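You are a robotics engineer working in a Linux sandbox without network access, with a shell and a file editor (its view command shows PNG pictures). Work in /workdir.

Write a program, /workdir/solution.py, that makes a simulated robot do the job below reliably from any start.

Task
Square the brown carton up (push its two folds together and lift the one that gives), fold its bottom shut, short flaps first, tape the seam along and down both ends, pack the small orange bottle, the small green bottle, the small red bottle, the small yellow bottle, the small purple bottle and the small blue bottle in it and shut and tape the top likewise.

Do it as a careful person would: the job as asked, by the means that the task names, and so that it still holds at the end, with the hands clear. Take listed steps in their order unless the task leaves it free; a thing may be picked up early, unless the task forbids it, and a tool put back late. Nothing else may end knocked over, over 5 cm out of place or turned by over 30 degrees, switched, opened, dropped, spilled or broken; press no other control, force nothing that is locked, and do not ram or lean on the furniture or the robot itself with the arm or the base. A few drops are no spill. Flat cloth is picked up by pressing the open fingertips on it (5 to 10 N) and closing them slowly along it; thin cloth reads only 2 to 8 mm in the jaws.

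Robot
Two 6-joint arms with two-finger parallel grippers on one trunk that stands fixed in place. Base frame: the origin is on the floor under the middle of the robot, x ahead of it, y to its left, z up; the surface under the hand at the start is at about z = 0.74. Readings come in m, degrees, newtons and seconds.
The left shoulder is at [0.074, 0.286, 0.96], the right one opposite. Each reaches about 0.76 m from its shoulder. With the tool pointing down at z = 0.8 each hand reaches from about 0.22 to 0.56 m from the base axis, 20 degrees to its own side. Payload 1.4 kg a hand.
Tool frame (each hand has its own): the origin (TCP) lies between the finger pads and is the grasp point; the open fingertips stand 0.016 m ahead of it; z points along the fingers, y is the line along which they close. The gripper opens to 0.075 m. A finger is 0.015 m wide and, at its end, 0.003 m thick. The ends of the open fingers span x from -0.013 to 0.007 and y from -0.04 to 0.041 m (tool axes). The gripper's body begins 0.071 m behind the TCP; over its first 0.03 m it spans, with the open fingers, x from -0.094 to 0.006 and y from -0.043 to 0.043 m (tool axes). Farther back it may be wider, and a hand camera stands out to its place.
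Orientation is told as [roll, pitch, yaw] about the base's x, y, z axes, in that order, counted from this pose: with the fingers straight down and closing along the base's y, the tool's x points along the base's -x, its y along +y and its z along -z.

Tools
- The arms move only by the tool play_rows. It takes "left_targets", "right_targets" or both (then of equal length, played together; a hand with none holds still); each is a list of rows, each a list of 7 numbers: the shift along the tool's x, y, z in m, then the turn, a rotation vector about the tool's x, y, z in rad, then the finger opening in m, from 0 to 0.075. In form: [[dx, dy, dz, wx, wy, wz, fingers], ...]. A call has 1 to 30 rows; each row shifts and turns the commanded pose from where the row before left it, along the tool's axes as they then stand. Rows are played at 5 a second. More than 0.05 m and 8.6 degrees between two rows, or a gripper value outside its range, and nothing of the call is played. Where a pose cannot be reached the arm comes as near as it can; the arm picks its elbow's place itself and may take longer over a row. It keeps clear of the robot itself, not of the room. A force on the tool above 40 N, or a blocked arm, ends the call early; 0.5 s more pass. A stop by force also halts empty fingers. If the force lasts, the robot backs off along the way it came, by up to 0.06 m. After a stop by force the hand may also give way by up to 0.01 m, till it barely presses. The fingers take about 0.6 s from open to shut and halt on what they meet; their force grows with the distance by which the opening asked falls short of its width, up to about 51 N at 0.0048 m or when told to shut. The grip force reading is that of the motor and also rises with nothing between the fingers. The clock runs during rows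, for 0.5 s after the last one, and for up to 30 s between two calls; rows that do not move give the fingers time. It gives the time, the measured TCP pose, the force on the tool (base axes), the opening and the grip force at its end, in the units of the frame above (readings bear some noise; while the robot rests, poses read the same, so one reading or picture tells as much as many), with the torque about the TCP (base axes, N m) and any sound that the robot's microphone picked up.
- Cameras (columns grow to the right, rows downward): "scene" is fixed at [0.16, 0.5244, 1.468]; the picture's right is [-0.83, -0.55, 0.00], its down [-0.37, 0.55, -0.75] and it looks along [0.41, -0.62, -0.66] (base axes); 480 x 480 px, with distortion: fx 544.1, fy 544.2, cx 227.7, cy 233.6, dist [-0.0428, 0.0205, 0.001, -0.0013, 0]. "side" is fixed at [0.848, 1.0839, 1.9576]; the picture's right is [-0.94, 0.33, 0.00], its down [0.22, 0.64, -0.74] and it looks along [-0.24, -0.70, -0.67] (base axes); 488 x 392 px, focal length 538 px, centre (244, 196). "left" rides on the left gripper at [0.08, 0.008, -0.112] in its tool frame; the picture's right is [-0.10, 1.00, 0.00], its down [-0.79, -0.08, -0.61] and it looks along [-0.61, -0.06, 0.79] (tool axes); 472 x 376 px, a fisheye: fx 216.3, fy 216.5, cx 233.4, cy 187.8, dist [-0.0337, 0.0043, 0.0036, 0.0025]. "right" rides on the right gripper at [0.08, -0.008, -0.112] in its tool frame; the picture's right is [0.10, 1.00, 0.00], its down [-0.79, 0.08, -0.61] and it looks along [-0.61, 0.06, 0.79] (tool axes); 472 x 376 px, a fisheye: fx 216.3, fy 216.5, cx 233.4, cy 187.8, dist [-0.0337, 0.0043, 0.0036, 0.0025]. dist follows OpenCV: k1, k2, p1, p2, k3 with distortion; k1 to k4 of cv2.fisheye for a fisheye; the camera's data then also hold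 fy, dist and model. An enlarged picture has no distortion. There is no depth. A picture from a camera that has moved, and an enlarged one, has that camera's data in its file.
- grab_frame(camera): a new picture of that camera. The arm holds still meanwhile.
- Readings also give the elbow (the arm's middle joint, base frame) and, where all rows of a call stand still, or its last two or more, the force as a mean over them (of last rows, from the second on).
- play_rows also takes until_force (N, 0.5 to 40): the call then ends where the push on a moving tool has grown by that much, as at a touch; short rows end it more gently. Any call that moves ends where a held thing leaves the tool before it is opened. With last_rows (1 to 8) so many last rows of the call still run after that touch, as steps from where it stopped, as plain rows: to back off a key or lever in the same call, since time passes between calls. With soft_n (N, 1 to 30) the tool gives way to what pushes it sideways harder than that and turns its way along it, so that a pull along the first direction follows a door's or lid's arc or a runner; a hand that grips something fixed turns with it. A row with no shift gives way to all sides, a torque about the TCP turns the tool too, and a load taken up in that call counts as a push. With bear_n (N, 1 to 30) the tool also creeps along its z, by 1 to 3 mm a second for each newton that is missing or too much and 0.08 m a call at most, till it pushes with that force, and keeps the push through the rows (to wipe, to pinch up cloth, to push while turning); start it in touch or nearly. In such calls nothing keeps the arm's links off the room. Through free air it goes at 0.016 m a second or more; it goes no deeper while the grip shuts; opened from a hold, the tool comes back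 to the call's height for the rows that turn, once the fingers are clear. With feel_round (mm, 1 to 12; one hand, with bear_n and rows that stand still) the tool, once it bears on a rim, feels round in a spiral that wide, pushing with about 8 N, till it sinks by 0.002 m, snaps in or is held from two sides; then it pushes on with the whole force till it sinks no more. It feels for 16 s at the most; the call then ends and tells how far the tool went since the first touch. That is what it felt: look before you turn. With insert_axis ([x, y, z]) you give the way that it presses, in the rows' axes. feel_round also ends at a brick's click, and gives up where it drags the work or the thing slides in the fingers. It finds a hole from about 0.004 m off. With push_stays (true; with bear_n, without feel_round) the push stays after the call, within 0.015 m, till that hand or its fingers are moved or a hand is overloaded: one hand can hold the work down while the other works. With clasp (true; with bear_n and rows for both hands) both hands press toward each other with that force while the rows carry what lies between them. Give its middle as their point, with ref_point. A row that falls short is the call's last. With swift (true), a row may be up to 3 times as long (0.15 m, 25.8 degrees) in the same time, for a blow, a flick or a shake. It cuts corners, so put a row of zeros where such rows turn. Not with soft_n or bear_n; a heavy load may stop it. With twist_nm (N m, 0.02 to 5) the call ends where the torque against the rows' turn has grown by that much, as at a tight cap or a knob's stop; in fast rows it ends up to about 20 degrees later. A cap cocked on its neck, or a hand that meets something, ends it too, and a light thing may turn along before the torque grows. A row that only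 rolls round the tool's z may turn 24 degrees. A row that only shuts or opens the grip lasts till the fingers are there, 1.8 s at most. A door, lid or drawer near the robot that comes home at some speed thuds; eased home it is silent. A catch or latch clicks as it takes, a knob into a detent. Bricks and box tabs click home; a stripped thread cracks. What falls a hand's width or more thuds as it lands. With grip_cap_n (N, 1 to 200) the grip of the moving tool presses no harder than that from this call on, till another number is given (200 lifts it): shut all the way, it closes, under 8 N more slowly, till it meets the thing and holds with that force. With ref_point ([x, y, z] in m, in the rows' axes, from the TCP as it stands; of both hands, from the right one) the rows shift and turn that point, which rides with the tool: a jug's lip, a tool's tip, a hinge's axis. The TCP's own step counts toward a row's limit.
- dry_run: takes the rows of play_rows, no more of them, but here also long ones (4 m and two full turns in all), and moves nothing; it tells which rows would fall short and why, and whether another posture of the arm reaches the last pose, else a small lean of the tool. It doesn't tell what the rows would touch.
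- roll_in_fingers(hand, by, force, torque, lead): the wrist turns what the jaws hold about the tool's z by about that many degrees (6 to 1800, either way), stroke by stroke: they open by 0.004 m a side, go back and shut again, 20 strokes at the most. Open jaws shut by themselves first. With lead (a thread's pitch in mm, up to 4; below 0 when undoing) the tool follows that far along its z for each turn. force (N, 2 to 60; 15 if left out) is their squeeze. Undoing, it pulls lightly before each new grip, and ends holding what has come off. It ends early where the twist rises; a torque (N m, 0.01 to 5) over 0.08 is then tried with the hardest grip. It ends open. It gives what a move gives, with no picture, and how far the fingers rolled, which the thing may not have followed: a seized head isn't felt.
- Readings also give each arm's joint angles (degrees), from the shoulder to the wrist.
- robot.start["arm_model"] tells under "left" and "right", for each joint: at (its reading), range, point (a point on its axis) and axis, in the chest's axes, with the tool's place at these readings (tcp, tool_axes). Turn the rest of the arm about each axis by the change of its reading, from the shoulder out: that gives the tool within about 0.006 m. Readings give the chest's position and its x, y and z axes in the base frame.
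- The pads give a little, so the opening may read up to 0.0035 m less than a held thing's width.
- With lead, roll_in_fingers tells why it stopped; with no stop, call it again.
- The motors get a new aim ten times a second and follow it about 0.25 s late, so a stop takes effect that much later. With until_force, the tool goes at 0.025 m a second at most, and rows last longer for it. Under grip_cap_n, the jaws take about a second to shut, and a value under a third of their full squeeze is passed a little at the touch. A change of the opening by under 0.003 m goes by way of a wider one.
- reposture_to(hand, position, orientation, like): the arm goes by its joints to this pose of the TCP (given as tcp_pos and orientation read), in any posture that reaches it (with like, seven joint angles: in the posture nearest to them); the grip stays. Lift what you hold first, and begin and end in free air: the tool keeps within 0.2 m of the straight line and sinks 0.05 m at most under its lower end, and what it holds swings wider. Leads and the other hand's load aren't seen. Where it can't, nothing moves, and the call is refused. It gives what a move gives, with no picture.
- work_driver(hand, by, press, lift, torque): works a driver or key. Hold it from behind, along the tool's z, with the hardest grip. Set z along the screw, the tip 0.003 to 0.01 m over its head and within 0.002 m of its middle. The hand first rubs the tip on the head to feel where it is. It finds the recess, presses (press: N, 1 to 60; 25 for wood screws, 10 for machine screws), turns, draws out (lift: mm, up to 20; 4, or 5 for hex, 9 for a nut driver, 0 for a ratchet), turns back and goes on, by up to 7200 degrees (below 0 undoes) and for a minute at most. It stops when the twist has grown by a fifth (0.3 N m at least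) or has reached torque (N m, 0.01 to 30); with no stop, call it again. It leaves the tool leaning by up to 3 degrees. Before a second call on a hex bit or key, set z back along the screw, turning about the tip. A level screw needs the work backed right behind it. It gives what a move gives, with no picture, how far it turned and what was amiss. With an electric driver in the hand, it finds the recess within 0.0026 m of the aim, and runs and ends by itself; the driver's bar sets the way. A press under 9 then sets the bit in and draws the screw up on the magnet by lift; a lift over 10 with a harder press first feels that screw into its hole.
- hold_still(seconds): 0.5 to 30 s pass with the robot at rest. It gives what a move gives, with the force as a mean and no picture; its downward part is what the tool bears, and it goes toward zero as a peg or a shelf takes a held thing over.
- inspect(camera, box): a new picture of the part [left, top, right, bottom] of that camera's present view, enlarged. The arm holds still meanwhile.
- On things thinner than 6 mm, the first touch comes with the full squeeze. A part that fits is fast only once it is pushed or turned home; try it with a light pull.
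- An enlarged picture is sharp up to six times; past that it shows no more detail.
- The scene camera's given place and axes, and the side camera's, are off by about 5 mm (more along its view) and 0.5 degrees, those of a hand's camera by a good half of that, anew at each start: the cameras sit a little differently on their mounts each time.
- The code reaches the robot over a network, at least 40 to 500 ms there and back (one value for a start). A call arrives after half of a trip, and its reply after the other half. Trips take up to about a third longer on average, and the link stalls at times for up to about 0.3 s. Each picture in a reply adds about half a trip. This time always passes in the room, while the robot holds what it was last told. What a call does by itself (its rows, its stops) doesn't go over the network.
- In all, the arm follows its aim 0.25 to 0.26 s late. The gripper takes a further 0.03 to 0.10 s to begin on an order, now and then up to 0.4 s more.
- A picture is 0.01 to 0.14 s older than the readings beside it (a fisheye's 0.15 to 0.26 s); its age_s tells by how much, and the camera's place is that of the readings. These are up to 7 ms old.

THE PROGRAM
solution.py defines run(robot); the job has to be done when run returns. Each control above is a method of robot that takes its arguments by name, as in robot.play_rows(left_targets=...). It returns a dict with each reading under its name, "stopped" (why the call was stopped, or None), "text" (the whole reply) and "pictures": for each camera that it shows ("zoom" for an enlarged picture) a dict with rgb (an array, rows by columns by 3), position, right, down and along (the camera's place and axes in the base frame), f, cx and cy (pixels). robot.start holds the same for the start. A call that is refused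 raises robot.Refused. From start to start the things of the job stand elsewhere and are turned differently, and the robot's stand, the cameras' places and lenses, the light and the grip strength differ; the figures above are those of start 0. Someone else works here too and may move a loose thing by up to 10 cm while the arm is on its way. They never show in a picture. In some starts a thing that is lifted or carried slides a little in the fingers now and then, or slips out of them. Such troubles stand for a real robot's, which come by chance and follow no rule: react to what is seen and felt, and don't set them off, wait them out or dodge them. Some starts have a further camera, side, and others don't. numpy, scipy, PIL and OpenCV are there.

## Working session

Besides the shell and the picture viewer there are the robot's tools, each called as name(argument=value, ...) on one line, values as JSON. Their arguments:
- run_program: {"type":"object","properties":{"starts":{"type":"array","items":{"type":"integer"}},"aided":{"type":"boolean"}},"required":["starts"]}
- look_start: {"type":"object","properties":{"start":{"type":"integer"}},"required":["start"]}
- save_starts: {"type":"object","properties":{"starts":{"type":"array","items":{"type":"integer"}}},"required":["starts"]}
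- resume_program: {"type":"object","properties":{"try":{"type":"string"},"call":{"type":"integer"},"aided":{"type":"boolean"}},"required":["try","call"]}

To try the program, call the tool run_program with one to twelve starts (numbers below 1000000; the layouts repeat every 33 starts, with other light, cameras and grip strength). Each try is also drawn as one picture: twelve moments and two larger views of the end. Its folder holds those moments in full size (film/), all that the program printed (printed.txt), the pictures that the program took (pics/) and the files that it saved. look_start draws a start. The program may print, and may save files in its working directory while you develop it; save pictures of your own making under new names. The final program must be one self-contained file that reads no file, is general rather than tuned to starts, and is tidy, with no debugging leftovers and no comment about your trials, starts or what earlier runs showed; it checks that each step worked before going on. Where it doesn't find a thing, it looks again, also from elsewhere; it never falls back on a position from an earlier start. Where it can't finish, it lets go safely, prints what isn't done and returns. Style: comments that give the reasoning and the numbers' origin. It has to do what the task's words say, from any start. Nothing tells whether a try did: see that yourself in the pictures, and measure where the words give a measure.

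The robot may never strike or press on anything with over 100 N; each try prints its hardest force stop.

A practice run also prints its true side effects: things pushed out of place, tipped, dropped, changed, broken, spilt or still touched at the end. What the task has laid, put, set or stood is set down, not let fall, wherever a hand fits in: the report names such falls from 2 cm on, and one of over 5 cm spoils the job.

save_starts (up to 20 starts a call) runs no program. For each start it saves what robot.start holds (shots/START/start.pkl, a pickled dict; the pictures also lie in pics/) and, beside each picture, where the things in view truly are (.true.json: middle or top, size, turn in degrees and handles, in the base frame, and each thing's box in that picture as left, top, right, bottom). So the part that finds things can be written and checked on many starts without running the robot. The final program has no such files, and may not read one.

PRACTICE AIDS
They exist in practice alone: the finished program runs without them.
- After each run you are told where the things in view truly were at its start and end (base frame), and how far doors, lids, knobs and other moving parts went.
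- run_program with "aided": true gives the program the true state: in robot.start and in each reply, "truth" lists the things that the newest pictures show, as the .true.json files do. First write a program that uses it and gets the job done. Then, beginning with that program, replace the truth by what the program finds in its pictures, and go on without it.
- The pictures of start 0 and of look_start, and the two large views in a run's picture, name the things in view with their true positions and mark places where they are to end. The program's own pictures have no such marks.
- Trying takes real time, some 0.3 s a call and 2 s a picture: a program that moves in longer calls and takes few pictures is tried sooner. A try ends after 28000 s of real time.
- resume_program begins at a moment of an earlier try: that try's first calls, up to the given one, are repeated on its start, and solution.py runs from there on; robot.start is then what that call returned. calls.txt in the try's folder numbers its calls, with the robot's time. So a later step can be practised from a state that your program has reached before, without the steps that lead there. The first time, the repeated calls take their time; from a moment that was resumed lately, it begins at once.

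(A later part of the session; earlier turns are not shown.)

```bash
cd /workdir; cat src_067/job1.py
```

```text
def check(ok, otherwise):
    if not ok:
        raise Trouble(otherwise)


def reach(hand, p):
    return np.hypot(p[0] - 0.06, p[1] - 0.3 * SIDE[hand])


def aimed(hand, p, lean, turn=0.0):
    return at(p, reaching(hand, p, lean, turn))


def backed(T, by):
    return T @ pose(-by * Z)


def rests(eye):
    """At rest the left arm hides as little of the carton as it can from the scene camera at eye, and the right hand overlooks the bottles."""
    sight = np.linspace(eye, apply(pose(vec(0.43, 0.01, 0), rot(Z, 25)), grid(np.linspace(-0.12, 0.12, 7), (-0.08, 0, 0.08), (0.76, 0.86, 0.92))), 120)

    def hidden(T):
        centres, radii = body("left", T, OPEN)
        return (np.linalg.norm(sight[:, :, None] - centres, axis=3) < 0.85 * radii).any((0, 2)).mean()

    left = {r + a / 1000: aimed("left", vec(0.06 + r * cosd(a), 0.3 + r * sind(a), 0.98), 15)
            for r, a in ((0.27, 68), (0.27, 77), (0.27, 85), (0.27, 100), (0.27, 115), (0.44, 85))}
    return {"left": left[min(left, key=lambda way: way + hidden(left[way]))], "right": aimed("right", vec(0.29, -0.38, 0.98), 12, 25)}


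def rest(A, *hands):
    for hand in hands:
        A.travel(hand, A.rests[hand], OPEN)


def peer(A, hand, p, normal):
    """Brings a hand's camera to where it sees p ahead of its fingers, from 0.22 m and from the side that normal points to."""
    free, chance, best = A.freedom(hand, OPEN), np.random.default_rng(0), (-9, ik(hand, A.goal[hand]))
    for _ in range(2500):
        q = best[1] + chance.normal(size=6) * chance.choice((2, 6, 20))
        T = fk(hand, q)
        d = apply(T, EYE) - p
        x, y, z = -unit(d) @ T[:3, :3]
        merit = min(unit(d) @ normal, 0.65) + 3 * min(0.15 - abs(x + 0.17), 0.55 - abs(y), z, 0) - 2 * abs(np.linalg.norm(d) - 0.22)
        if merit > best[0] and T[2, 3] > TABLE + 0.14 and free(T).min() > 0.035:
            best = merit, q
    A.travel(hand, fk(hand, best[1]), OPEN)


def overlook(A, S, hand, y, lean=20, ahead=0.0):
    """Holds the hand's camera over the table. It looks 37 degrees ahead of the fingers, so only an upright hand sees the near edge."""
    T, free = at(vec(min(S.edge + 0.08, 0.4) + 0.002 * lean + ahead, y, 0.94), tool(lean, 0, 100 * (y - 0.3 * SIDE[hand]))), A.freedom(hand, OPEN)
    places = [shifted(T, d) for d in grid((0, -ahead / 2, -ahead), SIDE[hand] * vec(0, 0.06, 0.12), (0, 0.04, 0.08))]
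    A.travel(hand, max(places, key=lambda T: min(free(T).min(), 0.02)), OPEN)


def lookouts(A, S, hand, ys):
    """Yields the cameras to look with: the scene camera and the hand's, again and again from other places."""
    yield from (hand, "scene")
    for place in [*zip(ys, (3, 30, 30, 3)), *S.chance.uniform((min(ys), 5, 0.04), (max(ys), 25, 0.16), (4, 3))]:
        overlook(A, S, hand, *place)
        yield from (hand, "scene")


def flat(S):
    """Where the flat carton lies: on the table under the middle of its lower long wall, x toward the farther fold."""
    return S.rim @ inv(FLAT)


def lies_flat(S):
    return S.angles[0] < 45 and S.rim[2, 2] < 0.5


def slotted(S, cam, x):
    """How plainly a picture shows dark slots between the flat carton's upper flaps, at x."""
    P = grid(x + np.linspace(-0.01, 0.01, 21), np.outer((-1, 1), np.linspace(0.07, 0.108, 8)).ravel(), 0.009)
    light, card = (sample(cam[k], project(cam, apply(flat(S), P)).reshape(21, -1, 2)) for k in ("light", "card"))
    shown = card.mean(0) > 0.6
    across = light @ shown / (shown.sum() + 2)
    return np.median(across) - across.min()


def find_flat(A, S):
    for hand, y in (("right", -0.15), ("left", 0.15), ("right", -0.05)):
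        overlook(A, S, hand, y)
        S.rim, S.angles = pose(TABLE * Z, rot(Z, -90)) @ FLAT, np.r_[2, np.zeros(8)]
        # The outline is nearly the same a quarter turn on, and quite the same half a turn on. The slots lie 0.11 m from one fold only.
        for name in (hand, "scene"):
            S.find(S.view(name))
            S.maybe += [(turned(S.rim, apply(flat(S), WIDE * X), Z, a), S.angles) for a in (0, 90)]
        with contextlib.suppress(Trouble):
            if sum(slotted(S, cam, 0.082) - slotted(S, cam, 0.028) for cam in S.look("scene", hand, shift=2, angles=np.zeros(5)).values()) > 0:
                S.rim = turned(S.rim, apply(flat(S), WIDE * X), Z, 180)
            return
        rest(A, hand)
    raise Trouble("the carton is not to be seen")


def find_gun(A, S):
    for name in lookouts(A, S, "left", (0.3, 0.4, 0.15, 0.1)):
        S.gun = gun_in(S.view(name))
        if S.gun is not None:
            return
    raise Trouble("the tape gun is not to be seen")


def spot_bottles(S, cam):
    """Notes the bottles that a picture shows standing on the table. Away from its known place, a bottle's colour has to be plain."""
    others = gun_solids(S.gun) + ([] if lies_flat(S) else S.solids())
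    found = [(cap, size, shares) for cap, size, shares in bottles_in(cam) if S.edge - 0.06 < cap[0] < S.edge + 0.45 and
             (cam.get("model") != "fisheye" or np.linalg.norm(cap - cam["position"]) < 0.42) and room((cap[None] - 0.09 * Z, 0), others) > 0.008]
    score = np.zeros((len(found), len(HUES)))
    for i, (cap, size, shares) in enumerate(found):
        for k, colour in enumerate(HUES):
            if colour in S.bottles:
                way = np.linalg.norm(cap - S.bottles[colour])
                score[i, k] = 1 + shares[k] if way < 0.035 else shares[k] * (1 - 2 * abs(size - 1)) * (way < 0.13) - 0.5
            elif colour not in S.packed and colour not in S.fallen:
                score[i, k] = shares[k] * (1 - 2 * abs(size - 1))
    seen = {list(HUES)[k]: found[i][:2] for i, k in zip(*linear_sum_assignment(score.clip(0), maximize=True)) if score[i, k] > 0.1}
    S.bottles.update({colour: level(cap) + CAP_LEVEL * Z for colour, (cap, _) in seen.items()})
    spotted(S, "right" if cam.get("model") == "fisheye" else "scene", cam, seen)  # DBG
    return {colour: cap for colour, (cap, _) in seen.items()}


def spot_fallen(S, cams, colour, low, high, least=0.17):
    """In plain view a bottle scores 0.45 with its label up, else over 0.6; of several views, it may be hidden in most."""
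    others = [[bottle_solid(cap)] for cap in S.bottles.values()] + ([] if lies_flat(S) else [S.solids()])
    score, M = lying_in(cams, colour, low, high, others)
    if score > least:
        S.fallen[colour] = M


def find_bottles(A, S):
    """Finds every bottle that is not yet packed, and stands up those that have fallen."""
    def missing():
        return [colour for colour in HUES if colour not in {**S.bottles, **S.fallen, **S.packed}]

    rest(A, "left")
    for again in range(12):
        cams = []
        for name in lookouts(A, S, "right", (-0.33, -0.28, -0.1, -0.12)):
            cams.append(S.view(name))
            spot_bottles(S, cams[-1])
            if not missing():
                break
        # A bottle that stands with its cap half hidden looks much like one that lies, so those are looked for last.
        for colour in missing():
            spot_fallen(S, cams[::2] + cams[1::6], colour, (S.edge - 0.03, -0.6, -180), (S.edge + 0.45, 0.12, 180))
        check(not missing(), "the %s bottle is not to be seen" % " and the ".join(missing()))
        if not S.fallen:
            if again:
                rest(A, "right")
            return
        raise_bottle(A, S, min(S.fallen, key=lambda colour: reach("right", S.fallen[colour][:3, 3])), max(0.5 - 0.08 * again, 0.25))
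    raise Trouble("a fallen bottle does not come up")


def survey(A, S):
    """Finds the table's edge, the flat carton, the tape gun and the six bottles."""
    A.rests = rests(np.asarray(S.picture("scene")["position"]))
    for hand in HANDS:
        # These two pictures only serve to find the camera's place on the hand.
        S.picture(hand)
        rest(A, hand)
        S.picture(hand)
    S.edge = table_edge(S.view("scene"))
    find_flat(A, S)
    overlook(A, S, "left", 0.27)
    S.edge = table_edge(S.look(*CAMERAS, angles=np.zeros(5))["scene"]) if not MOCK else S.edge
    find_gun(A, S)
    print("   gun", (S.gun[:3, 3] - TRUTH["blue tape gun"]["centre"]).round(3), round(yaw_of(S.gun) - TRUTH["blue tape gun"]["yaw"])) if "blue tape gun" in TRUTH else 0  # DBG
    find_bottles(A, S)


def work_place(S):
    """The rim's level pose while the carton stands: well on the table, and where both wrists keep 15 degrees from their limits."""
    return blend(pose(vec(0.415, 0.02, 0), rot(Z, -155)), pose(vec(0.47, -0.014, 0), rot(Z, -158)), ramp(S.edge, 0.32, 0.4))


def pressing(hand, p):
    """A fingertip on p, as upright as the reach allows."""
    return aimed(hand, p, np.interp(reach(hand, p), (0.42, 0.62), (10, 35)))


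def drags(S):
    """The ways on which the flat carton's middle is dragged to lie before the robot, bottom flaps toward it, 50 degrees at a time."""
    start, beside = flat(S) @ pose(WIDE * X), S.gun[1, 3] - 0.085
    end, turn = vec(max(0.48, S.edge + 0.145), np.clip(beside - 0.14, -0.015, 0.075), TABLE), wrap(-88 - yaw_of(start))
    if abs(turn) < 10 and np.abs(end - start[:3, 3]).max() < 0.022:
        return []
    way, count = [], 1 + int(abs(turn) / 50)
    for s in np.linspace(0, 1, 12 * count + 1):
        M = pose(start[:3, 3] + s * (end - start[:3, 3]), rot(Z, yaw_of(start) + s * turn))
        # Its corners swing out as it turns, and have to pass the gun.
        over = apply(M, grid((-0.135, 0.135), (-0.118, 0.118), 0))[:, 1].max() - beside
        way.append(shifted(M, -np.clip(over, 0, 0.2 * min(s, 1 - s)) * Y))
    return [way[12 * k:12 * k + 13] for k in range(count)]


def dragging(hand, way):
    spot = way[len(way) // 2][1, :3] * SIDE[hand] * 0.085 + 0.01 * Z
    return [pressing(hand, apply(M, spot)) for M in way]


def lay_ready(A, S):
    """Drags the flat carton under two fingertips to where both hands can work on it."""
    for _ in range(6):
        if not drags(S):
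            return
        for hand in HANDS:
            A.travel(hand, shifted(dragging(hand, drags(S)[0])[0], 0.05 * Z), 0)
        S.look(*HANDS, angles=np.zeros(5))
        for way in drags(S)[:1]:
            poses = {hand: dragging(hand, way) for hand in HANDS}
            A.both(*(shifted(poses[hand][0], 0.02 * Z) for hand in HANDS), speed=0.08)
            A.both(*(poses[hand][0] for hand in HANDS), (-5 * Z, -5 * Z), speed=0.015)
            # The pads grip the card twice as well as the card grips the table, which holds back with half the push.
            A.play({hand: [(b, 0, 2.5 * unit(apply(b, TIP) - apply(a, TIP) + 1e-6) - 5 * Z) for a, b in zip(p, p[1:])] for hand, p in poses.items()})
            state(A, "dragged")  # DBG
            A.ease_off(*HANDS)
            A.both(*(shifted(A.goal[hand], 0.06 * Z) for hand in HANDS), speed=0.08)
            S.rim = way[-1] @ inv(way[0]) @ S.rim
            S.look(*CAMERAS, shift=2.5, turn=12, angles=np.zeros(5))
    raise Trouble("the flat carton does not come along")


# The point of the tool that goes to the middle of a bottle's cap: the fingertips then reach just past the cap.
CAP_GRIP = vec(0, 0, 0.009)


def cap_grip(A, cap, leans):
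    """The roomiest grip on a cap, as straight from the shoulder as may be. leans tells for each lean how much room counts."""
    free = A.freedom("right", 0.06)
    grips = [(at(cap, reaching("right", cap, lean, turn), CAP_GRIP), most) for lean, most in leans.items() for turn in (0, 20, -20, 45, -45)]
    rooms = [min(most, *((free(U) * vec(1, 1, 1, 0.3)).min() for U in (T, hover(T), shifted(T, 0.02 * Z)))) for T, most in grips]
    return grips[np.argmax(rooms)][0]


def hover(T):
    return shifted(backed(T, 0.05), 0.015 * Z)


def grip_bottle(A, S, colour, foot, T):
    """Grips the bottle at the pose foot with the tool at T, and lifts it. Returns the tool's pose as seen from the foot, or None after a miss."""
    A.move("right", [hover(T), backed(T, 0.035)], speed=0.08)
    A.settle("right")
    A.move("right", T, speed=0.05)
    A.settle("right", 0.003)
    hold = inv(foot) @ A.read("right")
    if 0.024 < A.fingers("right", 0) < 0.045 or MOCK:
        state(A, "gripped " + colour, ["right"])  # DBG
        # The closing fingers have drawn the bottle to their middle.
        hold = hold @ pose(apply(inv(hold), hold[2, 3] * Z)[1] * Y)
        S.taken["right"] = colour, foot[:3, 3], T
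        A.carry("right", np.c_[apply(inv(hold), grid(0, 0, (0.02, 0.045, 0.07))), np.full(3, 0.024)], weight=1.0, middle=apply(inv(hold), 0.045 * Z))
        S.bottles.pop(colour, None)
        A.move("right", shifted(T, 0.025 * Z), speed=0.06)
        return hold
    A.fingers("right", 0.065)
    A.move("right", hover(T))
    return None


def take_bottle(A, S, colour, leans):
    """Takes a standing bottle by its cap. Fingers that shut on nothing have most likely passed over it, so they go deeper then."""
    deeper = 0.0
    for again in range(6):
        if colour not in S.bottles:
            find_bottles(A, S)
        guess = S.bottles.pop(colour)
        T = cap_grip(A, guess, leans)
        S.bottles[colour] = guess
        # One bottle may hide another, so each new look is from another side.
        view = backed(hover(T), 0.03 * (again % 2))
        aside = view @ pose((0, 0.05, -0.05)[again % 3] * Y)
        A.travel("right", aside if A.freedom("right", 0.07)(aside).min() > 0.015 else view, 0.07)
        cap = spot_bottles(S, S.view("right")).get(colour)
        if cap is None:
            del S.bottles[colour]
        elif np.linalg.norm(cap - guess) < 0.035 and (again or margin("right", hover(shifted(T, cap - guess))) > 4):
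            hold = grip_bottle(A, S, colour, pose(vec(*cap[:2], TABLE)), backed(shifted(T, cap - guess), -deeper))
            if hold is not None:
                return hold
            deeper = min(deeper + 0.005, 0.01)
    raise Trouble("the %s bottle could not be gripped" % colour)


def set_bottle(A, T, opening, slack=1.0):
    A.move("right", T, push=-3.5 * Z, speed=0.03)
    state(A, "down", ["right"])  # DBG
    check(A.miss("right")[2] > -slack, "the bottle does not go down")
    A.load["right"] = 0.0, NONE
    A.ease_off("right")
    A.fingers("right", opening)
    A.carry("right")


def stand_bottle(A, S, colour, foot, T):
    """Stands the held bottle on the point foot of the table, where the tool's pose T puts it."""
    A.travel("right", shifted(T, 0.025 * Z))
    A.settle("right", 0.004)
    set_bottle(A, T, 0.065)
    S.bottles[colour] = level(foot) + CAP_LEVEL * Z
    A.move("right", hover(A.goal["right"]), speed=0.08)
    if colour not in spot_bottles(S, S.view("right")):
        A.move("right", hover(A.goal["right"]), speed=0.08)
        overlook(A, S, "right", foot[1])
        del S.bottles[colour]


def busy(S):
    """Balls that cover what the carton and the right hand sweep below the height of the caps."""
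    balls = [(apply(work_place(S), [vec(0, 0.05, TABLE)]), [0.158])]
    if lies_flat(S):
        ways = drags(S)
        last = ways[-1][-1] if ways else flat(S) @ pose(WIDE * X)
        sheet = grid(np.linspace(-0.135, 0.135, 8), np.linspace(-0.118, 0.118, 7), 0.05)
        grip = grid(np.linspace(0.05, 0.25, 6), np.linspace(-0.19, -0.07, 4), 0.05)
        balls += [(P, np.zeros(len(P))) for P in [apply(last, grip)] + [apply(M, sheet) for M in sum(ways, [last])]]
        balls += [body("right", T) for way in ways for T in dragging("right", way)[::3]]
    return [np.concatenate(part) for part in zip(*balls)]


def spare(swept, p):
    """How far a bottle at p is from being in the way, or too far off to be gripped from above."""
    return min(room(swept, [bottle_solid(p)]), 0.565 - reach("right", p))


def free_spot(A, S, holds, turns, wide, for_good=False):
    """The best pose on the table for a bottle that needs so wide a gap to the others, and that the tool has to hold in each of holds."""
    swept, carton, free, origin = busy(S), S.solids(), A.freedom("right", 0.06), A.tip("right")

    def merit(P):
        foot = P[:3, 3]
        aside = np.clip(spare(swept, foot) - 0.015, -1 if for_good else 0.01, 0.025)
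        least = min(aside, room((foot[None], wide - ROUND), carton), *(np.linalg.norm(level(cap - foot)) - wide for cap in S.bottles.values()))
        rooms = [(free(shifted(P @ hold, 0.025 * Z)) * vec(1, 1, 1, 0.5)).min() for hold in holds] if least > 0 else [least - 1]
        return min(least, *rooms) - 0.02 * np.linalg.norm(foot - origin)

    feet = grid(S.edge + np.arange(0.05, 0.33, 0.015), np.arange(-0.42, 0, 0.015), TABLE)
    best = max((pose(p, rot(Z, bearing("right", p) + turn - atan2d(*holds[0][1::-1, 2]))) for p in feet for turn in turns), key=merit)
    print("   spot", origin.round(3), best[:3, 3].round(3), round(merit(best), 3), ik("right", best @ holds[0]).round())  # DBG
    return best


def make_room(A, S):
    """Stands those bottles aside that are in the way."""
    swept = busy(S)
    for _ in range(9):
        amiss = [colour for colour, cap in S.bottles.items() if spare(swept, cap) < (0.022 if lies_flat(S) and colour not in S.moved else 0.004)]
        if not amiss:
            return
        colour = min(amiss, key=lambda c: reach("right", S.bottles[c]))
        hold = take_bottle(A, S, colour, dict.fromkeys((20, 30, 40, 50, 60), 0.02))
        P = free_spot(A, S, [hold], (0, 30, -30), 0.055, for_good=True)
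        stand_bottle(A, S, colour, P[:3, 3], P @ hold)
        S.moved.append(colour)
        if colour not in S.bottles:
            find_bottles(A, S)
    raise Trouble("there is no room for the bottles")


def body_grip(lean, flip, aside=0):
    """The tool's pose on a lying bottle's body, with the wrist leaning toward the cap. Leaning aside adds reach, till a finger meets the table."""
    return at(vec(-0.008, 0, ROUND + abs(aside) / 7000), rot(X, aside) @ rot(Y, lean) @ rot(Z, flip) @ DOWN, 0.005 * Z)


def raise_bottle(A, S, colour, least):
    """Stands a fallen bottle up. That takes a grip from the cap's side; where the arm does not get there, it first lays the bottle better."""
    guess, free = S.fallen.pop(colour), A.freedom("right", 0.06)

    def over(T):
        return shifted(backed(T, 0.06), 0.08 * Z)

    def merit(grip):
        T = guess @ body_grip(*grip)
        return min(0.012, *((free(U) * vec(1, 1, 1, 0.5)).min() for U in (shifted(T, 0.005 * Z), hover(T), over(T)))) + 0.007 * (grip[0] > 30)

    lean, flip, aside = best = max(grid((45, 36, 56, 15, -5, -20, -35, -50), (0, 180), (0, 14, -14, 26, -26)), key=merit)
    print("   raise", colour, best, round(merit(best), 3), ik("right", guess @ body_grip(*best)).round())  # DBG
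    grip, S.fallen[colour], near = body_grip(lean, flip, aside), guess, np.r_[guess[:2, 3], yaw_of(guess)]
    check(merit(best) > -0.025, "the hand does not get to the fallen %s bottle" % colour)
    A.travel("right", over(guess @ grip), 0.06 if aside else 0.07)
    del S.fallen[colour]
    cam = S.view("right")
    if colour not in spot_bottles(S, cam):
        spot_fallen(S, [cam, cam, S.view("scene")], colour, near - (0.04, 0.04, 35), near + (0.04, 0.04, 35), least)
    if colour not in S.fallen or (gap(S.fallen[colour], guess) > vec(0.025, 15)).any():
        return
    M, turns = S.fallen.pop(colour), (0, 40, -40, 70, -70, 95, -95)
    laid = None if lean > 30 else free_spot(A, S, [grip, body_grip(45, 180), over(body_grip(45, 180))], turns, 0.09) @ grip
    hold = grip_bottle(A, S, colour, M @ pose(vec(-TALL / 2, 0, ROUND), rot(Y, 90)), M @ grip)
    if hold is None:
        return
    if laid is None:
        P = free_spot(A, S, [hold], turns, 0.07)
        stand_bottle(A, S, colour, P[:3, 3], P @ hold)
    else:
        A.travel("right", shifted(laid, 0.025 * Z))
        set_bottle(A, laid, 0.06)
        A.move("right", hover(A.goal["right"]), speed=0.05)
        S.fallen[colour] = laid @ inv(grip)


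def sweep_flap(A, S):
    """One stroke of the left fingertip, which takes the flap by its edge and over the top while the right one pins the carton."""
    def scoop(p):
        return at(p, flat(S)[:3, :3] @ rot(X, 28) @ rot(Y, -15) @ DOWN)

    def places(up):
        angle = -S.angles[RIGHT]
        before = vec(0.125, -HIGH / 2 - FLAP * cosd(angle) - 0.016, max(FLAP * sind(angle) - 0.008, 0.003 + up))
        # The pinning hand leans toward the flap no more than its reach needs, or its camera would be in the flap's way.
        pins = [flat(S) @ at(vec(0.128, 0.014, 0.01), rot(X, lean) @ rot(Y, 34) @ axes(-Z, x=-Y)) for lean in range(2, 30, 2)]
        return scoop(apply(flat(S), before)), shifted(max(pins, key=lambda T: min(margin("right", T), 14)), up * Z)

    def stroke(angles, shares):
        # The push points 25 degrees inside the arc, which keeps the fingertip from going over the edge.
        pushes = [s * LONG_CREASE / FLAP / cosd(25) * (cosd(a) * away + sind(a) * Z) for a, s in zip(np.minimum(1.5 * angles, 65 - angles), shares)]
        A.play({"left": [(scoop(hinge + FLAP * (sind(a) * Z - cosd(a) * away) + slide * min(a / 20, 1) * Z), 0, f) for a, f in zip(angles, pushes)],
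                "right": [(A.goal["right"], 0, -np.interp(a, (30, 60), (12, 9.5)) * Z - 0.6 * level(f)) for a, f in zip(angles, pushes)]})
        state(A, "arc")  # DBG
        # A fingertip that has gone over the edge runs ahead by 6 mm for each newton of its push.
        return A.miss("left") @ away > -0.018

    for hand, T in zip(HANDS, places(0.04)):
        A.travel(hand, T, 0)
    S.look(*HANDS, angles=(0, 0, 0, S.angles[RIGHT] / 8, 0))
    angle, away = max(-S.angles[RIGHT], 0), flat(S)[:3, 1]
    A.both(*places(0.02), speed=0.06)
    for hand in HANDS:
        A.settle(hand, 0.003)
    if angle < 18:
        # That flap overhangs the short one under it by 4 mm, so a fingertip that stands on the table catches it alone.
        A.both(*places(0), (-2 * Z, -6 * Z), speed=0.02)
        state(A, "planted")  # DBG
        # A leaning finger jams when it is pushed along the table, so the carton is brought to the finger.
        A.move("right", shifted(A.goal["right"], -0.03 * away), push=-4 * Z - 3 * away, speed=0.03)
        A.both(scoop(A.tip("left")), shifted(A.goal["right"], -A.miss("right")), (4 * away, -12 * Z - away), speed=0.03)
        state(A, "in")  # DBG
        # The edge first slides down the finger's smooth side to its rubber tip.
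        hinge, slide, angle = A.tip("left") + FLAP * away, 0.008, 0
    else:
        A.both(*places(0), (NONE, -11 * Z), speed=0.012)
        hinge, slide = apply(flat(S), vec(0.125, -HIGH / 2, -0.008)), 0
    S.rim, S.angles[RIGHT] = shifted(S.rim, ((hinge - S.rim[:3, 3]) @ away + 0.004) * away), -angle
    S.maybe = [(S.rim, np.where(np.arange(9) == RIGHT, -a, S.angles)) for a in (0, 30, 55)]
    if all(stroke(angles, np.clip(0.5 + (angles - angle) / 8, 0, 1)) for angles in np.linspace(angle, 118, 60).reshape(3, -1)):
        S.angles[RIGHT] = -55
        A.robot.hold_still(seconds=6)
        stroke(np.linspace(110, 55, 8), np.linspace(0.8, 0, 8))
    else:
        A.ease_off("left")
        A.move("left", shifted(A.goal["left"], (TABLE + 0.06 - A.tip("left")[2]) * Z), speed=0.08)
    A.move("left", shifted(A.goal["left"], 0.025 * Z - 0.04 * away), speed=0.08)
    A.ease_off("right")
    A.move("right", shifted(A.goal["right"], 0.07 * Z), speed=0.08)
    S.look(*HANDS, angles=(0, 0, 0, 12, 0))


def raise_flap(A, S):
    """Bends the upper long bottom flap up, to have a handle on the flat carton. Below 50 degrees no hand can grip it."""
    for _ in range(5):
        if S.angles[RIGHT] < -50:
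            return
        sweep_flap(A, S)
    raise Trouble("the flap does not come up")


def flap_grip(angle):
    """The right hand's grip on the raised flap of the flat carton, seen from the middle of that flap's crease."""
    return pose(0.047 * X, rot(X, angle)) @ at(vec(0, CARD / 2, 0.028), rot(Y, 38) @ axes(-Z, x=X))


def crease(square, side):
    """The middle of a long flap's crease, seen from the rim."""
    return pose(side * WIDE * vec(cosd(square), sind(square), 0))


def pinch(A, S, hand, grip, opening, **doubt):
    """Goes along the fingers to a flap and grips it. grip() gives the tool's pose from what is known of the carton."""
    for _ in range(4):
        guess = grip()
        A.travel(hand, backed(guess, 0.02 + opening), opening)
        S.look("scene", hand, **doubt)
        if gap(grip(), guess)[0] < 0.03:
            A.move(hand, backed(grip(), 0.04), speed=0.08)
            A.settle(hand, 0.003)
            A.move(hand, grip(), speed=0.06)
            A.settle(hand, 0.003)
            if 0.001 < A.fingers(hand, 0) < 0.005 or MOCK:
                state(A, "pinched", [hand])  # DBG
                return
            A.fingers(hand, opening)
            A.move(hand, backed(grip(), 0.05), speed=0.08)
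    raise Trouble("the %s hand has missed the flap" % hand)


def pinch_raised(A, S):
    pinch(A, S, "right", lambda: S.rim @ crease(S.angles[0], 1) @ flap_grip(S.angles[RIGHT]), 0.04, angles=(S.angles[0] / 15, 0, 0, 8, 0))


def pinch_other(A, S):
    """Between the short flaps a strip of the other long flap, 0.05 m wide, stands free even while the carton is flat."""
    grip = at(vec(0.047, -CARD / 2, 0.033), rot(Y, 36) @ axes(-Z, x=X))
    pinch(A, S, "left", lambda: S.rim @ crease(S.angles[0], -1) @ grip, 0.04, shift=0.9, turn=4, angles=(1, 0, 0, 5, 0), lift=0.8, held=True)


def stand_up(A, S):
    """Stands the flat carton up by its raised flap, bottom end up, and takes the opposite flap with the left hand."""
    rest(A, "left")
    pinch_raised(A, S)
    start, lying, W, poses = flat(S) @ pose(WIDE * X), (S.rim, S.angles), work_place(S), [A.goal["right"]]
    for s in np.linspace(0, 1, 12):
        middle = start[:3, 3] + s * (W[:3, 3] + vec(0.025, 0.045, 0) - start[:3, 3])
        middle[2] = TABLE + 0.015 + (HIGH / 2 + FLAP) * sind(90 * s)
        S.rim = pose(middle, rot(Z, yaw_of(start) + s * wrap(-160 - yaw_of(start))) @ rot(X, 90 - 90 * s)) @ pose(HIGH / 2 * Z)
        poses.append(S.rim @ inv(lying[0]) @ poses[0])
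    S.rim = shifted(S.rim, -0.01 * Z)
    try:
        A.move("right", poses, speed=0.1, spin=25)
        A.move("right", shifted(poses[-1], -0.01 * Z), speed=0.04)
        A.settle("right")
        state(A, "stood", ["right"])  # DBG
        pinch_other(A, S)
        check(A.width("right") > 0.001, "the flap has slipped from the right hand")
    except Trouble:
        # A flat carton does not stand by itself, so it is laid down again.
        A.fingers("left", 0.04)
        rest(A, "left")
        if A.width("right") > 0.001:
            A.move("right", poses[np.argmin([gap(T, A.goal["right"])[1] for T in poses])::-1], speed=0.08, spin=25)
        S.rim, S.angles = lying
        raise


def open_walls(A, S):
    """Draws the long walls apart by the gripped flaps. Held 45 degrees past square for 20 s, the folds spring back to square."""
    rim, end, (first, raised) = S.rim, shifted(work_place(S), (TABLE + HIGH + FLAP + 0.005) * Z), S.angles[[0, RIGHT]]
    grips = {hand: inv(rim @ crease(first, -SIDE[hand])) @ A.goal[hand] for hand in HANDS}

    def draw(squares, rims, force):
        S.rim, S.angles[0] = end, min(0.7 * squares.max(), 90)
        A.play({hand: [(K @ crease(a, -SIDE[hand]) @ grips[hand], 0, -SIDE[hand] * force * min(1, a / 15) * K[:3, :3] @ vec(-sind(a), cosd(a), 0))
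                       for a, K in zip(squares, rims)] for hand in HANDS})
        state(A, "drawn")  # DBG

    for shares in np.linspace(0.015, 1, 36).reshape(3, -1):
        draw(np.interp(shares, (0, 1), (first, 135)), [blend(rim, end, min(1.5 * s, 1)) for s in shares], 5)
    A.robot.hold_still(seconds=20)
    draw(np.linspace(130, 90, 10), [end] * 10, 0)
    A.both(*(shifted(A.goal[hand], -0.005 * Z) for hand in HANDS), (-Z, -Z), speed=0.03)
    A.fingers("left", 0.04)
    A.move("left", backed(A.goal["left"], 0.06))
    S.look("scene", "left", held=True)
    A.travel("left", shifted(A.goal["left"], 0.15 * Y))
    # The raised flap is bent back 15 degrees past straight.
    hinge, T = S.rim @ crease(S.angles[0], 1), A.goal["right"]
    A.move("right", [turned(T, hinge[:3, 3], hinge[:3, 0], a) for a in np.linspace(0, 15 - raised, 10)], push=-3 * Z)
    state(A, "straight", ["right"])  # DBG
    S.angles[RIGHT] = -5
    A.move("right", turned(T, hinge[:3, 3], hinge[:3, 0], -raised))
    A.fingers("right", 0.05)
    A.move("right", backed(A.goal["right"], 0.06))


def square_up(A, S):
    """Opens the flat carton into a square tube that stands bottom end up."""
    if lies_flat(S):
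        make_room(A, S)
        lay_ready(A, S)
        raise_flap(A, S)
        mark(A, "1raised")  # DBG
        stand_up(A, S)
    elif abs(S.angles[0] - 90) < 7 and S.angles[RIGHT] > -20:
        return
    else:
        pinch_raised(A, S)
        stood, S.rim = S.rim, shifted(work_place(S), S.rim[2, 3] * Z)
        A.move("right", S.rim @ inv(stood) @ A.goal["right"], speed=0.05, spin=20)
        pinch_other(A, S)
    open_walls(A, S)
    S.look("scene", "right")
    state(A, "square", [])  # DBG
    check(abs(S.angles[0] - 90) < 10, "the carton has not stayed square")
```

```bash
cd /workdir; ls runs/076_start2120 runs/076_start2120/pics | head -80; sed -n 165,275p runs/076_start2120/calls.txt | cut -c1-150; cat tools/mont.py; cat src/devrun.py
```

```text
runs/076_start2120:
calls.txt
film
film.png
pics
printed.txt
solution.py

runs/076_start2120/pics:
000_left.json
000_left.png
000_right.json
000_right.png
000_scene.json
000_scene.png
000_side.json
000_side.png
001_scene.json
001_scene.png
002_left.json
002_left.png
007_left.json
007_left.png
008_right.json
008_right.png
012_right.json
012_right.png
013_scene.json
013_scene.png
015_right.json
015_right.png
016_scene.json
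016_scene.png
017_scene.json
017_scene.png
018_right.json
018_right.png
021_scene.json
021_scene.png
022_left.json
022_left.png
023_right.json
023_right.png
024_left.json
024_left.png
027_right.json
027_right.png
028_scene.json
028_scene.png
030_right.json
030_right.png
045_right.json
045_right.png
048_right.json
048_right.png
062_right.json
062_right.png
064_right.json
064_right.png
080_right.json
080_right.png
082_right.json
082_right.png
097_right.json
097_right.png
102_left.json
102_left.png
103_right.json
103_right.png
115_scene.json
115_scene.png
116_left.json
116_left.png
117_right.json
117_right.png
122_scene.json
122_scene.png
123_left.json
123_left.png
124_right.json
165 316.5 s play_rows
166 318.6 s play_rows
167 319.5 s play_rows
168 320.6 s play_rows
169 323.5 s play_rows
170 323.7 s grab_frame
171 330.2 s play_rows
172 335.4 s play_rows
173 335.6 s grab_frame
174 335.9 s grab_frame
175 336.3 s grab_frame
176 336.6 s grab_frame
177 343.1 s play_rows
178 343.3 s grab_frame
179 343.6 s grab_frame
180 345.5 s play_rows
181 347.4 s play_rows
182 348.7 s play_rows
183 349.2 s dry_run
184 355.3 s play_rows
185 355.4 s grab_frame
186 355.7 s grab_frame
187 356.1 s dry_run
188 357.8 s play_rows
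189 359.1 s play_rows
190 360.8 s play_rows
191 360.9 s grab_frame
192 362.8 s play_rows
193 363.0 s grab_frame
194 364.9 s play_rows
195 365.0 s grab_frame
196 366.5 s play_rows
197 368.2 s play_rows
198 368.4 s grab_frame
199 370.0 s play_rows
200 370.9 s play_rows
201 371.8 s play_rows
202 373.1 s play_rows
203 373.3 s dry_run
204 374.9 s play_rows
205 375.1 s grab_frame
206 375.5 s dry_run
207 377.2 s play_rows
208 377.3 s grab_frame
209 377.7 s dry_run
210 379.4 s play_rows
211 379.6 s grab_frame
212 380.0 s dry_run
213 381.6 s play_rows
214 381.8 s grab_frame
215 382.2 s dry_run
216 384.1 s play_rows
217 384.2 s grab_frame
218 384.6 s dry_run
219 386.1 s play_rows
220 386.3 s dry_run
221 388.2 s play_rows
222 390.0 s play_rows
223 397.0 s play_rows
224 397.6 s dry_run
225 403.9 s play_rows
226 404.1 s grab_frame
227 410.1 s play_rows
228 413.7 s play_rows
229 413.8 s grab_frame
230 414.1 s grab_frame
231 414.4 s grab_frame
232 414.8 s grab_frame
233 420.8 s play_rows
234 420.9 s grab_frame
235 422.3 s play_rows
236 426.0 s play_rows
237 426.1 s grab_frame
238 426.4 s grab_frame
239 426.8 s grab_frame
240 427.1 s grab_frame
241 433.4 s play_rows
242 433.6 s grab_frame
243 433.9 s grab_frame
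244 436.0 s play_rows
245 437.3 s play_rows
246 438.9 s play_rows
247 439.1 s grab_frame
248 445.9 s play_rows
249 446.1 s grab_frame
250 447.9 s play_rows
251 448.8 s play_rows
252 449.7 s play_rows
253 450.6 s play_rows
254 451.9 s play_rows
255 452.1 s dry_run
256 453.7 s play_rows
257 453.9 s grab_frame
258 454.3 s dry_run
259 456.0 s play_rows
260 456.2 s grab_frame
261 456.5 s dry_run
262 458.8 s play_rows
263 459.0 s grab_frame
264 460.1 s dry_run
265 466.8 s play_rows
266 470.8 s play_rows
267 471.0 s grab_frame
268 472.9 s play_rows
269 473.7 s play_rows
270 474.6 s play_rows
271 475.9 s play_rows
272 476.1 s dry_run
273 477.8 s play_rows
274 477.9 s grab_frame
275 478.3 s dry_run
#!/usr/bin/env python3
# usage: mont.py out cols width files...
import sys,cv2,numpy as np,os
out,cols,w=sys.argv[1],int(sys.argv[2]),int(sys.argv[3])
ims=[]
for f in sys.argv[4:]:
    im=cv2.imread(f)
    if im is None: continue
    im=cv2.resize(im,(w,int(im.shape[0]*w/im.shape[1])),interpolation=cv2.INTER_CUBIC if w>im.shape[1] else cv2.INTER_AREA)
    lab=os.path.basename(f)[:-4]
    cv2.putText(im,lab,(4,14),0,0.5,(0,0,0),3);cv2.putText(im,lab,(4,14),0,0.5,(0,255,255),1); ims.append(im)
h=max(i.shape[0] for i in ims)
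ims=[np.pad(i,((0,h-i.shape[0]),(0,0),(0,0))) for i in ims]
while len(ims)%cols: ims.append(ims[0]*0)
cv2.imwrite(out,np.vstack([np.hstack(ims[i:i+cols]) for i in range(0,len(ims),cols)]))


def run(robot):
    robot, A, S, first = begin(robot)
    names = ['%d%s' % (i, s.__name__) for i, (_, s) in enumerate(STEPS)]
    try:
        for name, (_, step) in list(zip(names, STEPS))[int(''.join(c for c in first if c.isdigit())) if first else 0:STOP]:
            mark(A, name)
            if not achieved(step, A, S): print('GAVE UP'); return
            if 990 <= STARTNO < 1980: return topple(A, S)
            if 3000 <= STARTNO < 3100 and step in (square_up, pack):
                if not worked(upset, A, S): let_go(A, S); take_stock(A, S)
        mark(A, '%dnext' % min(STOP, len(STEPS)))
    except Exception as t:
        import traceback; print('CRASH', traceback.format_exc()); troubled(A)
def upset(A, S):
    if not S.packed:
        pinch_raised(A, S); T = A.goal['right']; U = shifted(turned(T, S.rim[:3, 3], Z, 25 * (-1) ** STARTNO), vec(-0.01, 0.03, 0)); A.move('right', U, speed=0.05); S.rim = U @ inv(T) @ S.rim
        let_go(A, S); take_stock(A, S); S.angles[0] = 82; print('UPSET'); square_up(A, S)
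    arrange(A, S)
    for hand, flap in zip(HANDS, (LEFT, RIGHT)): spread(A, S, hand, flap)
def topple(A, S):
    """Practice for raise_bottle: lets bottles go, tilted, a little above the table."""
    r = np.random.default_rng(STARTNO)
    for colour in sorted(HUES, key=lambda c: reach('right', S.bottles[c]))[1:4]:
        mark(A, '0topple'); take_bottle(A, S, colour, dict.fromkeys((40,), 0.02)); free = A.freedom('right', 0.04); T = shifted(A.goal['right'], 0.04 * Z); T0 = T
        T = max((pose(vec(.06 + .59 * cosd(b), -.3 + .59 * sind(b), T[2, 3]), rot(Z, b - bearing('right', T[:3, 3])) @ T[:3, :3]) for b in range(-8, 35, 3)), key=lambda T: min(free(T)[:3])); A.travel('right', T)
        U = max((turned(T, T[:3, 3], rot(Z, bearing('right', T[:3, 3]) + r.uniform(-30, 30) + 180 * r.integers(2)) @ X, 40) for _ in range(5)), key=lambda U: min(free(U).min(), 0.015))
        A.move('right', [T, U]); A.fingers('right', 0.06); A.carry('right'); A.robot.hold_still(seconds=2); rest(A, 'right')
        if not achieved(find_bottles, A, S): print('GAVE UP'); return
TRIES = 4
STOP = 2
```

```bash
cd /workdir; for s in 2112 2113 2114 2115 2116 2117 2118 2119 2120 2121 2122 2123; do echo "== $s"; cat runs/076_start$s/printed.txt | cut -c1-120; done; cat src/dbg.py
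```

```text
== 2112
Trouble: the fingertip has slid off its place on the flap.
Done: the carton is packed, shut and taped.
== 2113
Trouble: the left fingertip has slipped off its fold.
Trouble: the right hand has missed the flap.
Trouble: the carton is not to be seen as it should be.
Trouble: the fingertip has slid off its place on the flap.
Trouble: the fingertip has slid off its place on the flap.
Trouble: the carton is not to be seen as it should be.
Trouble: the carton stands out of reach.
Trouble: the carton stands out of reach.
Trouble: the carton stands out of reach.
Trouble: the carton stands out of reach.
Trouble: the carton stands out of reach.
Not done: shut and tape the bottom; turn the carton over; pack the bottles; shut and tape the top.
== 2114
Trouble: the fingertip has slid off its place on the flap.
Trouble: the fingertip has slid off its place on the flap.
Trouble: the fingertip has slid off its place on the flap.
Done: the carton is packed, shut and taped.
== 2115
Trouble: the fingertip has slid off its place on the flap.
Trouble: the fingertip has slid off its place on the flap.
Trouble: the arm was blocked (hand on something outside).
Trouble: the fingertip has slid off its place on the flap.
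Trouble: the arm was blocked (hand on something outside).
Trouble: the fingertip has slid off its place on the flap.
Trouble: the fingertip has slid off its place on the flap.
Not done: shut and tape the bottom; turn the carton over; pack the bottles; shut and tape the top.
== 2116
Trouble: the held thing left the tool.
Trouble: the fingertip has slid off its place on the flap.
Trouble: the arm was blocked (hand on something outside).
Trouble: the fingertip has slid off its place on the flap.
Trouble: the fingertip has slid off its place on the flap.
Trouble: the fingertip has slid off its place on the flap.
Trouble: the fingertip has slid off its place on the flap.
Trouble: the fingertip has slid off its place on the flap.
Not done: shut and tape the bottom; turn the carton over; pack the bottles; shut and tape the top.
== 2117
Trouble: the held thing left the tool.
Trouble: the fingertip has slid off its place on the flap.
Trouble: the fingertip has slid off its place on the flap.
Trouble: the fingertip has slid off its place on the flap.
Trouble: the fingertip has slid off its place on the flap.
Trouble: the fingertip has slid off its place on the flap.
Trouble: the fingertip has slid off its place on the flap.
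Not done: shut and tape the bottom; turn the carton over; pack the bottles; shut and tape the top.
== 2118
Trouble: the fingertip has slid off its place on the flap.
Trouble: the fingertip has slid off its place on the flap.
Trouble: the arm was blocked (hand on something outside).
Trouble: the fingertip has slid off its place on the flap.
Trouble: the arm was blocked (hand on something outside).
Trouble: the fingertip has slid off its place on the flap.
Trouble: the fingertip has slid off its place on the flap.
Not done: shut and tape the bottom; turn the carton over; pack the bottles; shut and tape the top.
== 2119
Trouble: the fingertip has slid off its place on the flap.
Trouble: the arm was blocked (hand on something outside).
Trouble: the fingertip has slid off its place on the flap.
Trouble: the fingertip has slid off its place on the flap.
Trouble: the arm was blocked (hand on something outside).
Trouble: the flap does not go down.
Trouble: the fingertip has slid off its place on the flap.
Not done: shut and tape the bottom; turn the carton over; pack the bottles; shut and tape the top.
== 2120
Trouble: the fingertip has slid off its place on the flap.
Trouble: the fingertip has slid off its place on the flap.
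Trouble: the fingertip has slid off its place on the flap.
Trouble: the arm was blocked (hand on something outside).
Trouble: the fingertip has slid off its place on the flap.
Trouble: the fingertip has slid off its place on the flap.
Trouble: the arm was blocked (hand on something outside).
Not done: shut and tape the bottom; turn the carton over; pack the bottles; shut and tape the top.
== 2121
Trouble: the fingertip has slid off its place on the flap.
Trouble: the fingertip has slid off its place on the flap.
Trouble: the fingertip has slid off its place on the flap.
Done: the carton is packed, shut and taped.
== 2122
Trouble: the fingertip has slid off its place on the flap.
Trouble: the fingertip has slid off its place on the flap.
Trouble: the fingertip has slid off its place on the flap.
Trouble: the fingertip has slid off its place on the flap.
Trouble: the fingertip has slid off its place on the flap.
Trouble: the fingertip has slid off its place on the flap.
Trouble: the fingertip has slid off its place on the flap.
Not done: shut and tape the bottom; turn the carton over; pack the bottles; shut and tape the top.
== 2123
Trouble: the fingertip has slid off its place on the flap.
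Trouble: the fingertip has slid off its place on the flap.
Trouble: the fingertip has slid off its place on the flap.
Trouble: the fingertip has slid off its place on the flap.
Trouble: the arm was blocked (hand on something outside).
Trouble: the fingertip has slid off its place on the flap.
Trouble: the arm was blocked (hand on something outside).
Not done: shut and tape the bottom; turn the carton over; pack the bottles; shut and tape the top.


# ---- practice helpers ----
import pickle, time
np.set_printoptions(precision=4, suppress=True, linewidth=200)
TRUTH = {}
def truth(r):
    for t in r.get('truth', []): TRUTH.pop(t['name'], None); TRUTH[t['name']] = t
    return {t['name']: t for t in r.get('truth', [])}
def zoom(robot, cam, P, half=0.15):
    c = robot.start['pictures'].get(cam) if cam in ('scene', 'side') else None
    if c is None:
        c = CAMS.get(cam) if cam in ('scene', 'side') else None
    if c is None:
        c = CAMS[cam] = robot.grab_frame(camera=cam)['pictures'][cam]
    q = project(c, P); h = c['f'] * half / np.linalg.norm(np.asarray(P) - c['position'])
    H, W = c['rgb'].shape[:2]
    q = np.clip(q, h, [W - h, H - h])
    r = robot.inspect(camera=cam, box=[int(max(q[0] - h, 0)), int(max(q[1] - h, 0)), int(min(q[0] + h, W)), int(min(q[1] + h, H))])
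    return r
CAMS = {}
def state(A, tag='', hands=HANDS, r=None):
    t = TRUTH
    s = '%s #%d' % (tag, A.robot.n)
    for h in hands:
        e = -A.miss(h) * 1000
        w = np.degrees(rotvec(A.read(h)[:3, :3] @ A.goal[h][:3, :3].T))
        s += ' | %s e(%.0f %.0f %.0f; %.0f %.0f %.0f) F(%.1f %.1f %.1f) w%.1f' % (h[0], *e, *w, *A.force(h), A.width(h) * 1000)
    c = truth(A.last).get('brown carton')
    if c: s += ' | C %s y%.0f t%.0f' % (c['centre'], c.get('yaw', 999), c.get('tilt', 999))
    for n, v in sorted(truth(A.last).items()):
        if 'wall' in n and ' W' not in s: s += ' W%.0f' % (180 - v['now'] if 'back' in n else v['now'])
        if 'flap' in n and abs(v['now']) > 2: s += ' %s%.0f' % (''.join(w[0] for w in n.split()[2:]).replace('bf', 'B').replace('tf', 'T'), v['now'])
    g = t.get('blue tape gun')
    if g and abs(g['centre'][2] - 0.769) > 0.001: s += ' | G %s y%.0f t%.0f' % (g['centre'], g['yaw'], g['tilt'])
    for l in A.last['text'].split('\n'):
        if not l.startswith(('left_', 'right_', 'chest', 'time_s', 'stop', 'left hand out', 'right hand out')) and 'joints allow' not in l: s += '\n      > ' + l
    print(s)
import os
RUNNO = int(os.path.basename(os.getcwd()).split('_')[0]) if '/runs/' in os.getcwd() else 0
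STARTNO = int(os.getcwd().split('start')[-1].split('_')[0]) if RUNNO else 0
VAR = STARTNO // 33 % 4
class Logged:
    def __init__(s, robot):
        s.r = robot; s.start = robot.start; s.Refused = robot.Refused; s.f = open('log.pkl', 'wb'); s.A = s.S = None; s.n = 0; s.stage = None
    def __getattr__(s, name):
        def call(**k):
            r = getattr(s.r, name)(**k); s.n += 1
            truth(r)
            pickle.dump(dict(name=name, args=k, n=s.n, wall=time.time(), stage=s.stage, reply={a: b for a, b in r.items() if a != 'pictures'}, arms=s.A and {k: v for k, v in vars(s.A).items() if k not in ('robot', 'last', 'things')}, truth=TRUTH, sight=s.S and {k: v for k, v in vars(s.S).items() if k not in ('arms', 'views')}), s.f); s.f.flush()
            return r
        return call
def begin(robot):
    import json, glob
    for f in glob.glob('/workdir/shots/%d/pics/*.true.json' % (STARTNO % 33)): truth({'truth': json.load(open(f))['things']})
    robot = Logged(robot); truth(robot.start); robot.A = Arms(robot); robot.S = Sight(robot.A); first = None
    if robot.start['time_s'] > 0:
        for p in sorted(glob.glob('/workdir/runs/*_start%d/marks.pkl' % STARTNO)):
            for l in pickle.load(open(p, 'rb')):
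                if abs(l['time'] - robot.start['time_s']) < 2.5 and np.abs(np.subtract(l['pos'], robot.start['left_tcp_pos'] + robot.start['right_tcp_pos'])).max() < 0.004:
                    vars(robot.A).update(l['arms']); TRUTH.update(l['truth']); vars(robot.S).update(l['sight']); robot.A.heard = ''; robot.S.packed = robot.S.packed if isinstance(robot.S.packed, dict) else dict.fromkeys(robot.S.packed, NONE); robot.n = l['n']; first = l['stage']
        for p in sorted(glob.glob('/workdir/runs/*_start%d/marks.pkl' % STARTNO))[::-1] if not first else ():
            f = open(p.replace('marks', 'log'), 'rb')
            while not first:
                try: l = pickle.load(f)
                except Exception: break
                r = l['reply']
                if 'left_tcp_pos' in r and abs(r['time_s'] - robot.start['time_s']) < 2.5 and np.abs(np.subtract(r['left_tcp_pos'] + r['right_tcp_pos'], robot.start['left_tcp_pos'] + robot.start['right_tcp_pos'])).max() < 0.004:
                    vars(robot.A).update(l['arms']); TRUTH.update(l['truth']); vars(robot.S).update(l['sight']); robot.n = l['n']; robot.A.rebase(*HANDS)
                    first = [m for m in pickle.load(open(p, 'rb')) if m['n'] <= l['n']][-1]['stage'] + '!'
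        assert first, 'no mark'
        robot.A.rests = rests(np.asarray(robot.S.picture('scene')['position']))
        if '!' in first: let_go(robot.A, robot.S); worked(take_stock, robot.A, robot.S)
    return robot, robot.A, robot.S, first
MARKS = []
def mark(A, stage):
    import copy
    r = A.robot; A.last = r.hold_still(seconds=0.5)
    MARKS.append(copy.deepcopy(dict(n=r.n, stage=stage, time=A.last['time_s'], pos=list(A.last['left_tcp_pos']) + list(A.last['right_tcp_pos']), truth=TRUTH,
        arms={k: v for k, v in vars(A).items() if k not in ('robot', 'last', 'things')}, sight={k: v for k, v in vars(r.S).items() if k != 'arms'})))
    pickle.dump(MARKS, open('marks.pkl', 'wb')); print('== %s @%d t=%.0f' % (stage, r.n, A.last['time_s']))
def spotted(S, name, cam, seen):
    print('  spot#%d %s' % (S.arms.robot.n, name), *['%s(%.0f %.0f; %.2f)' % (c[0], *(p - TRUTH['small %s bottle' % c]['centre'])[:2] * 1000, s) for c, (p, s) in seen.items() if 'small %s bottle' % c in TRUTH])
import sys, builtins
_out = open('out.txt', 'w') if RUNNO else sys.stdout
def print(*a, **k): builtins.print(*a, **k, file=_out, flush=True)
MOCK = False

def skew(): return ([90] + [180 - v['now'] if 'back' in n else v['now'] for n, v in TRUTH.items() if 'wall' in n])[-1]
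def rim():
    c = TRUTH['brown carton']; R = rot(Z, c['yaw']); w = skew()
    return pose(c['centre'] + R @ vec(0.055 * cosd(w), 0.0018 + 0.055 * sind(w), 0.0625), R)
def report(S, cams, good):
    W = S.solids(); c = TRUTH.get('brown carton', dict(centre=NONE, yaw=0)); T = min((W[6][0], W[9][0]), key=lambda T: np.linalg.norm(T[:3, 3] - c['centre']))
    print('  look#%d %s q%s K(%.3f %.3f %.3f; %.0f) %s err(%.0f %.0f %.0f; %.0f)' % (S.arms.robot.n, ''.join(n[0] for n in cams), np.round(good, 2), *S.rim[:3, 3], atan2d(S.rim[1, 0], S.rim[0, 0]), ' '.join('%.0f' % a for a in S.angles), *(T[:3, 3] - c['centre']) * 1000, wrap(2 * (atan2d(T[1, 0], T[0, 0]) - c['yaw'])) / 2),
          *[S.arms.off[n].round(1) for n in cams if n in HANDS])
    s = np.linspace(-1, 1, 9); o = np.ones(9); P = np.vstack([np.c_[s, -o, o], np.c_[o, -o, -s], np.c_[-s, -o, -o], np.c_[-o, -o, s]])
    for n, cam in cams.items():
        cam = S.corrected(n, cam); im = cam['rgb'][:, :, ::-1].copy()
        for T, h in W: cv2.polylines(im, [((project(cam, apply(T, P * h)) - .5) * 16).astype(np.int32)], True, (0, 255, 0), 1, cv2.LINE_AA, 4)
        cv2.imwrite('L%03d_%s.png' % (S.arms.robot.n, n), cv2.addWeighted(im, 0.45, cam['rgb'][:, :, ::-1].copy(), 0.55, 0))
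def viewpoint(A, hand, P, normal, n=1500):
    rng = np.random.default_rng(1); free = A.freedom(hand, 0.075); best = (-9, ik(hand, A.goal[hand]))
    for i in range(n):
        q = np.clip(best[1] + rng.normal(size=6) * rng.choice([5, 15, 40]), *LIMITS.T); T = fk(hand, q); d = apply(T, vec(0.08, 0, -0.112)) - P
        v = -unit(d) @ T[:3, :3]
        s = min(unit(d) @ normal, 0.75) + 3 * min(v @ vec(-0.2, 0, 0.98) - 0.85, 0) - 2 * abs(np.linalg.norm(d) - 0.2)
        if s > best[0] and free(T).min() > 0.03: best = s, q
    return fk(hand, best[1])
def folded(S, flap, end):
    if MOCK: return
    which = 'top' if S.packed else 'bottom'
    a = sorted(v['now'] for n, v in TRUTH.items() if which + ' flap' in n and (('left' in n or 'right' in n) == (flap < 3)))
    if 'truth' in S.arms.last and a[flap % 2] < end - 22: raise Trouble('TRUE flap %d at %s' % (flap, a))
def stowed(S):
    print('   packed', *['%s(%.0f %.0f %.0f; t%.0f)' % (n.split()[1][0], *apply(inv(S.rim), v['centre']) * 1000, v.get('tilt', 0)) for n, v in TRUTH.items() if 'bottle' in n and np.abs(apply(inv(S.rim), v['centre'])[:2]).max() < 0.08])
def troubled(A):
    state(A, 'end')
    if not MOCK: zoom(A.robot, 'scene', vec(0.42, 0.03, 0.82), 0.22); A.robot.grab_frame(camera='left'); A.robot.grab_frame(camera='right')
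```

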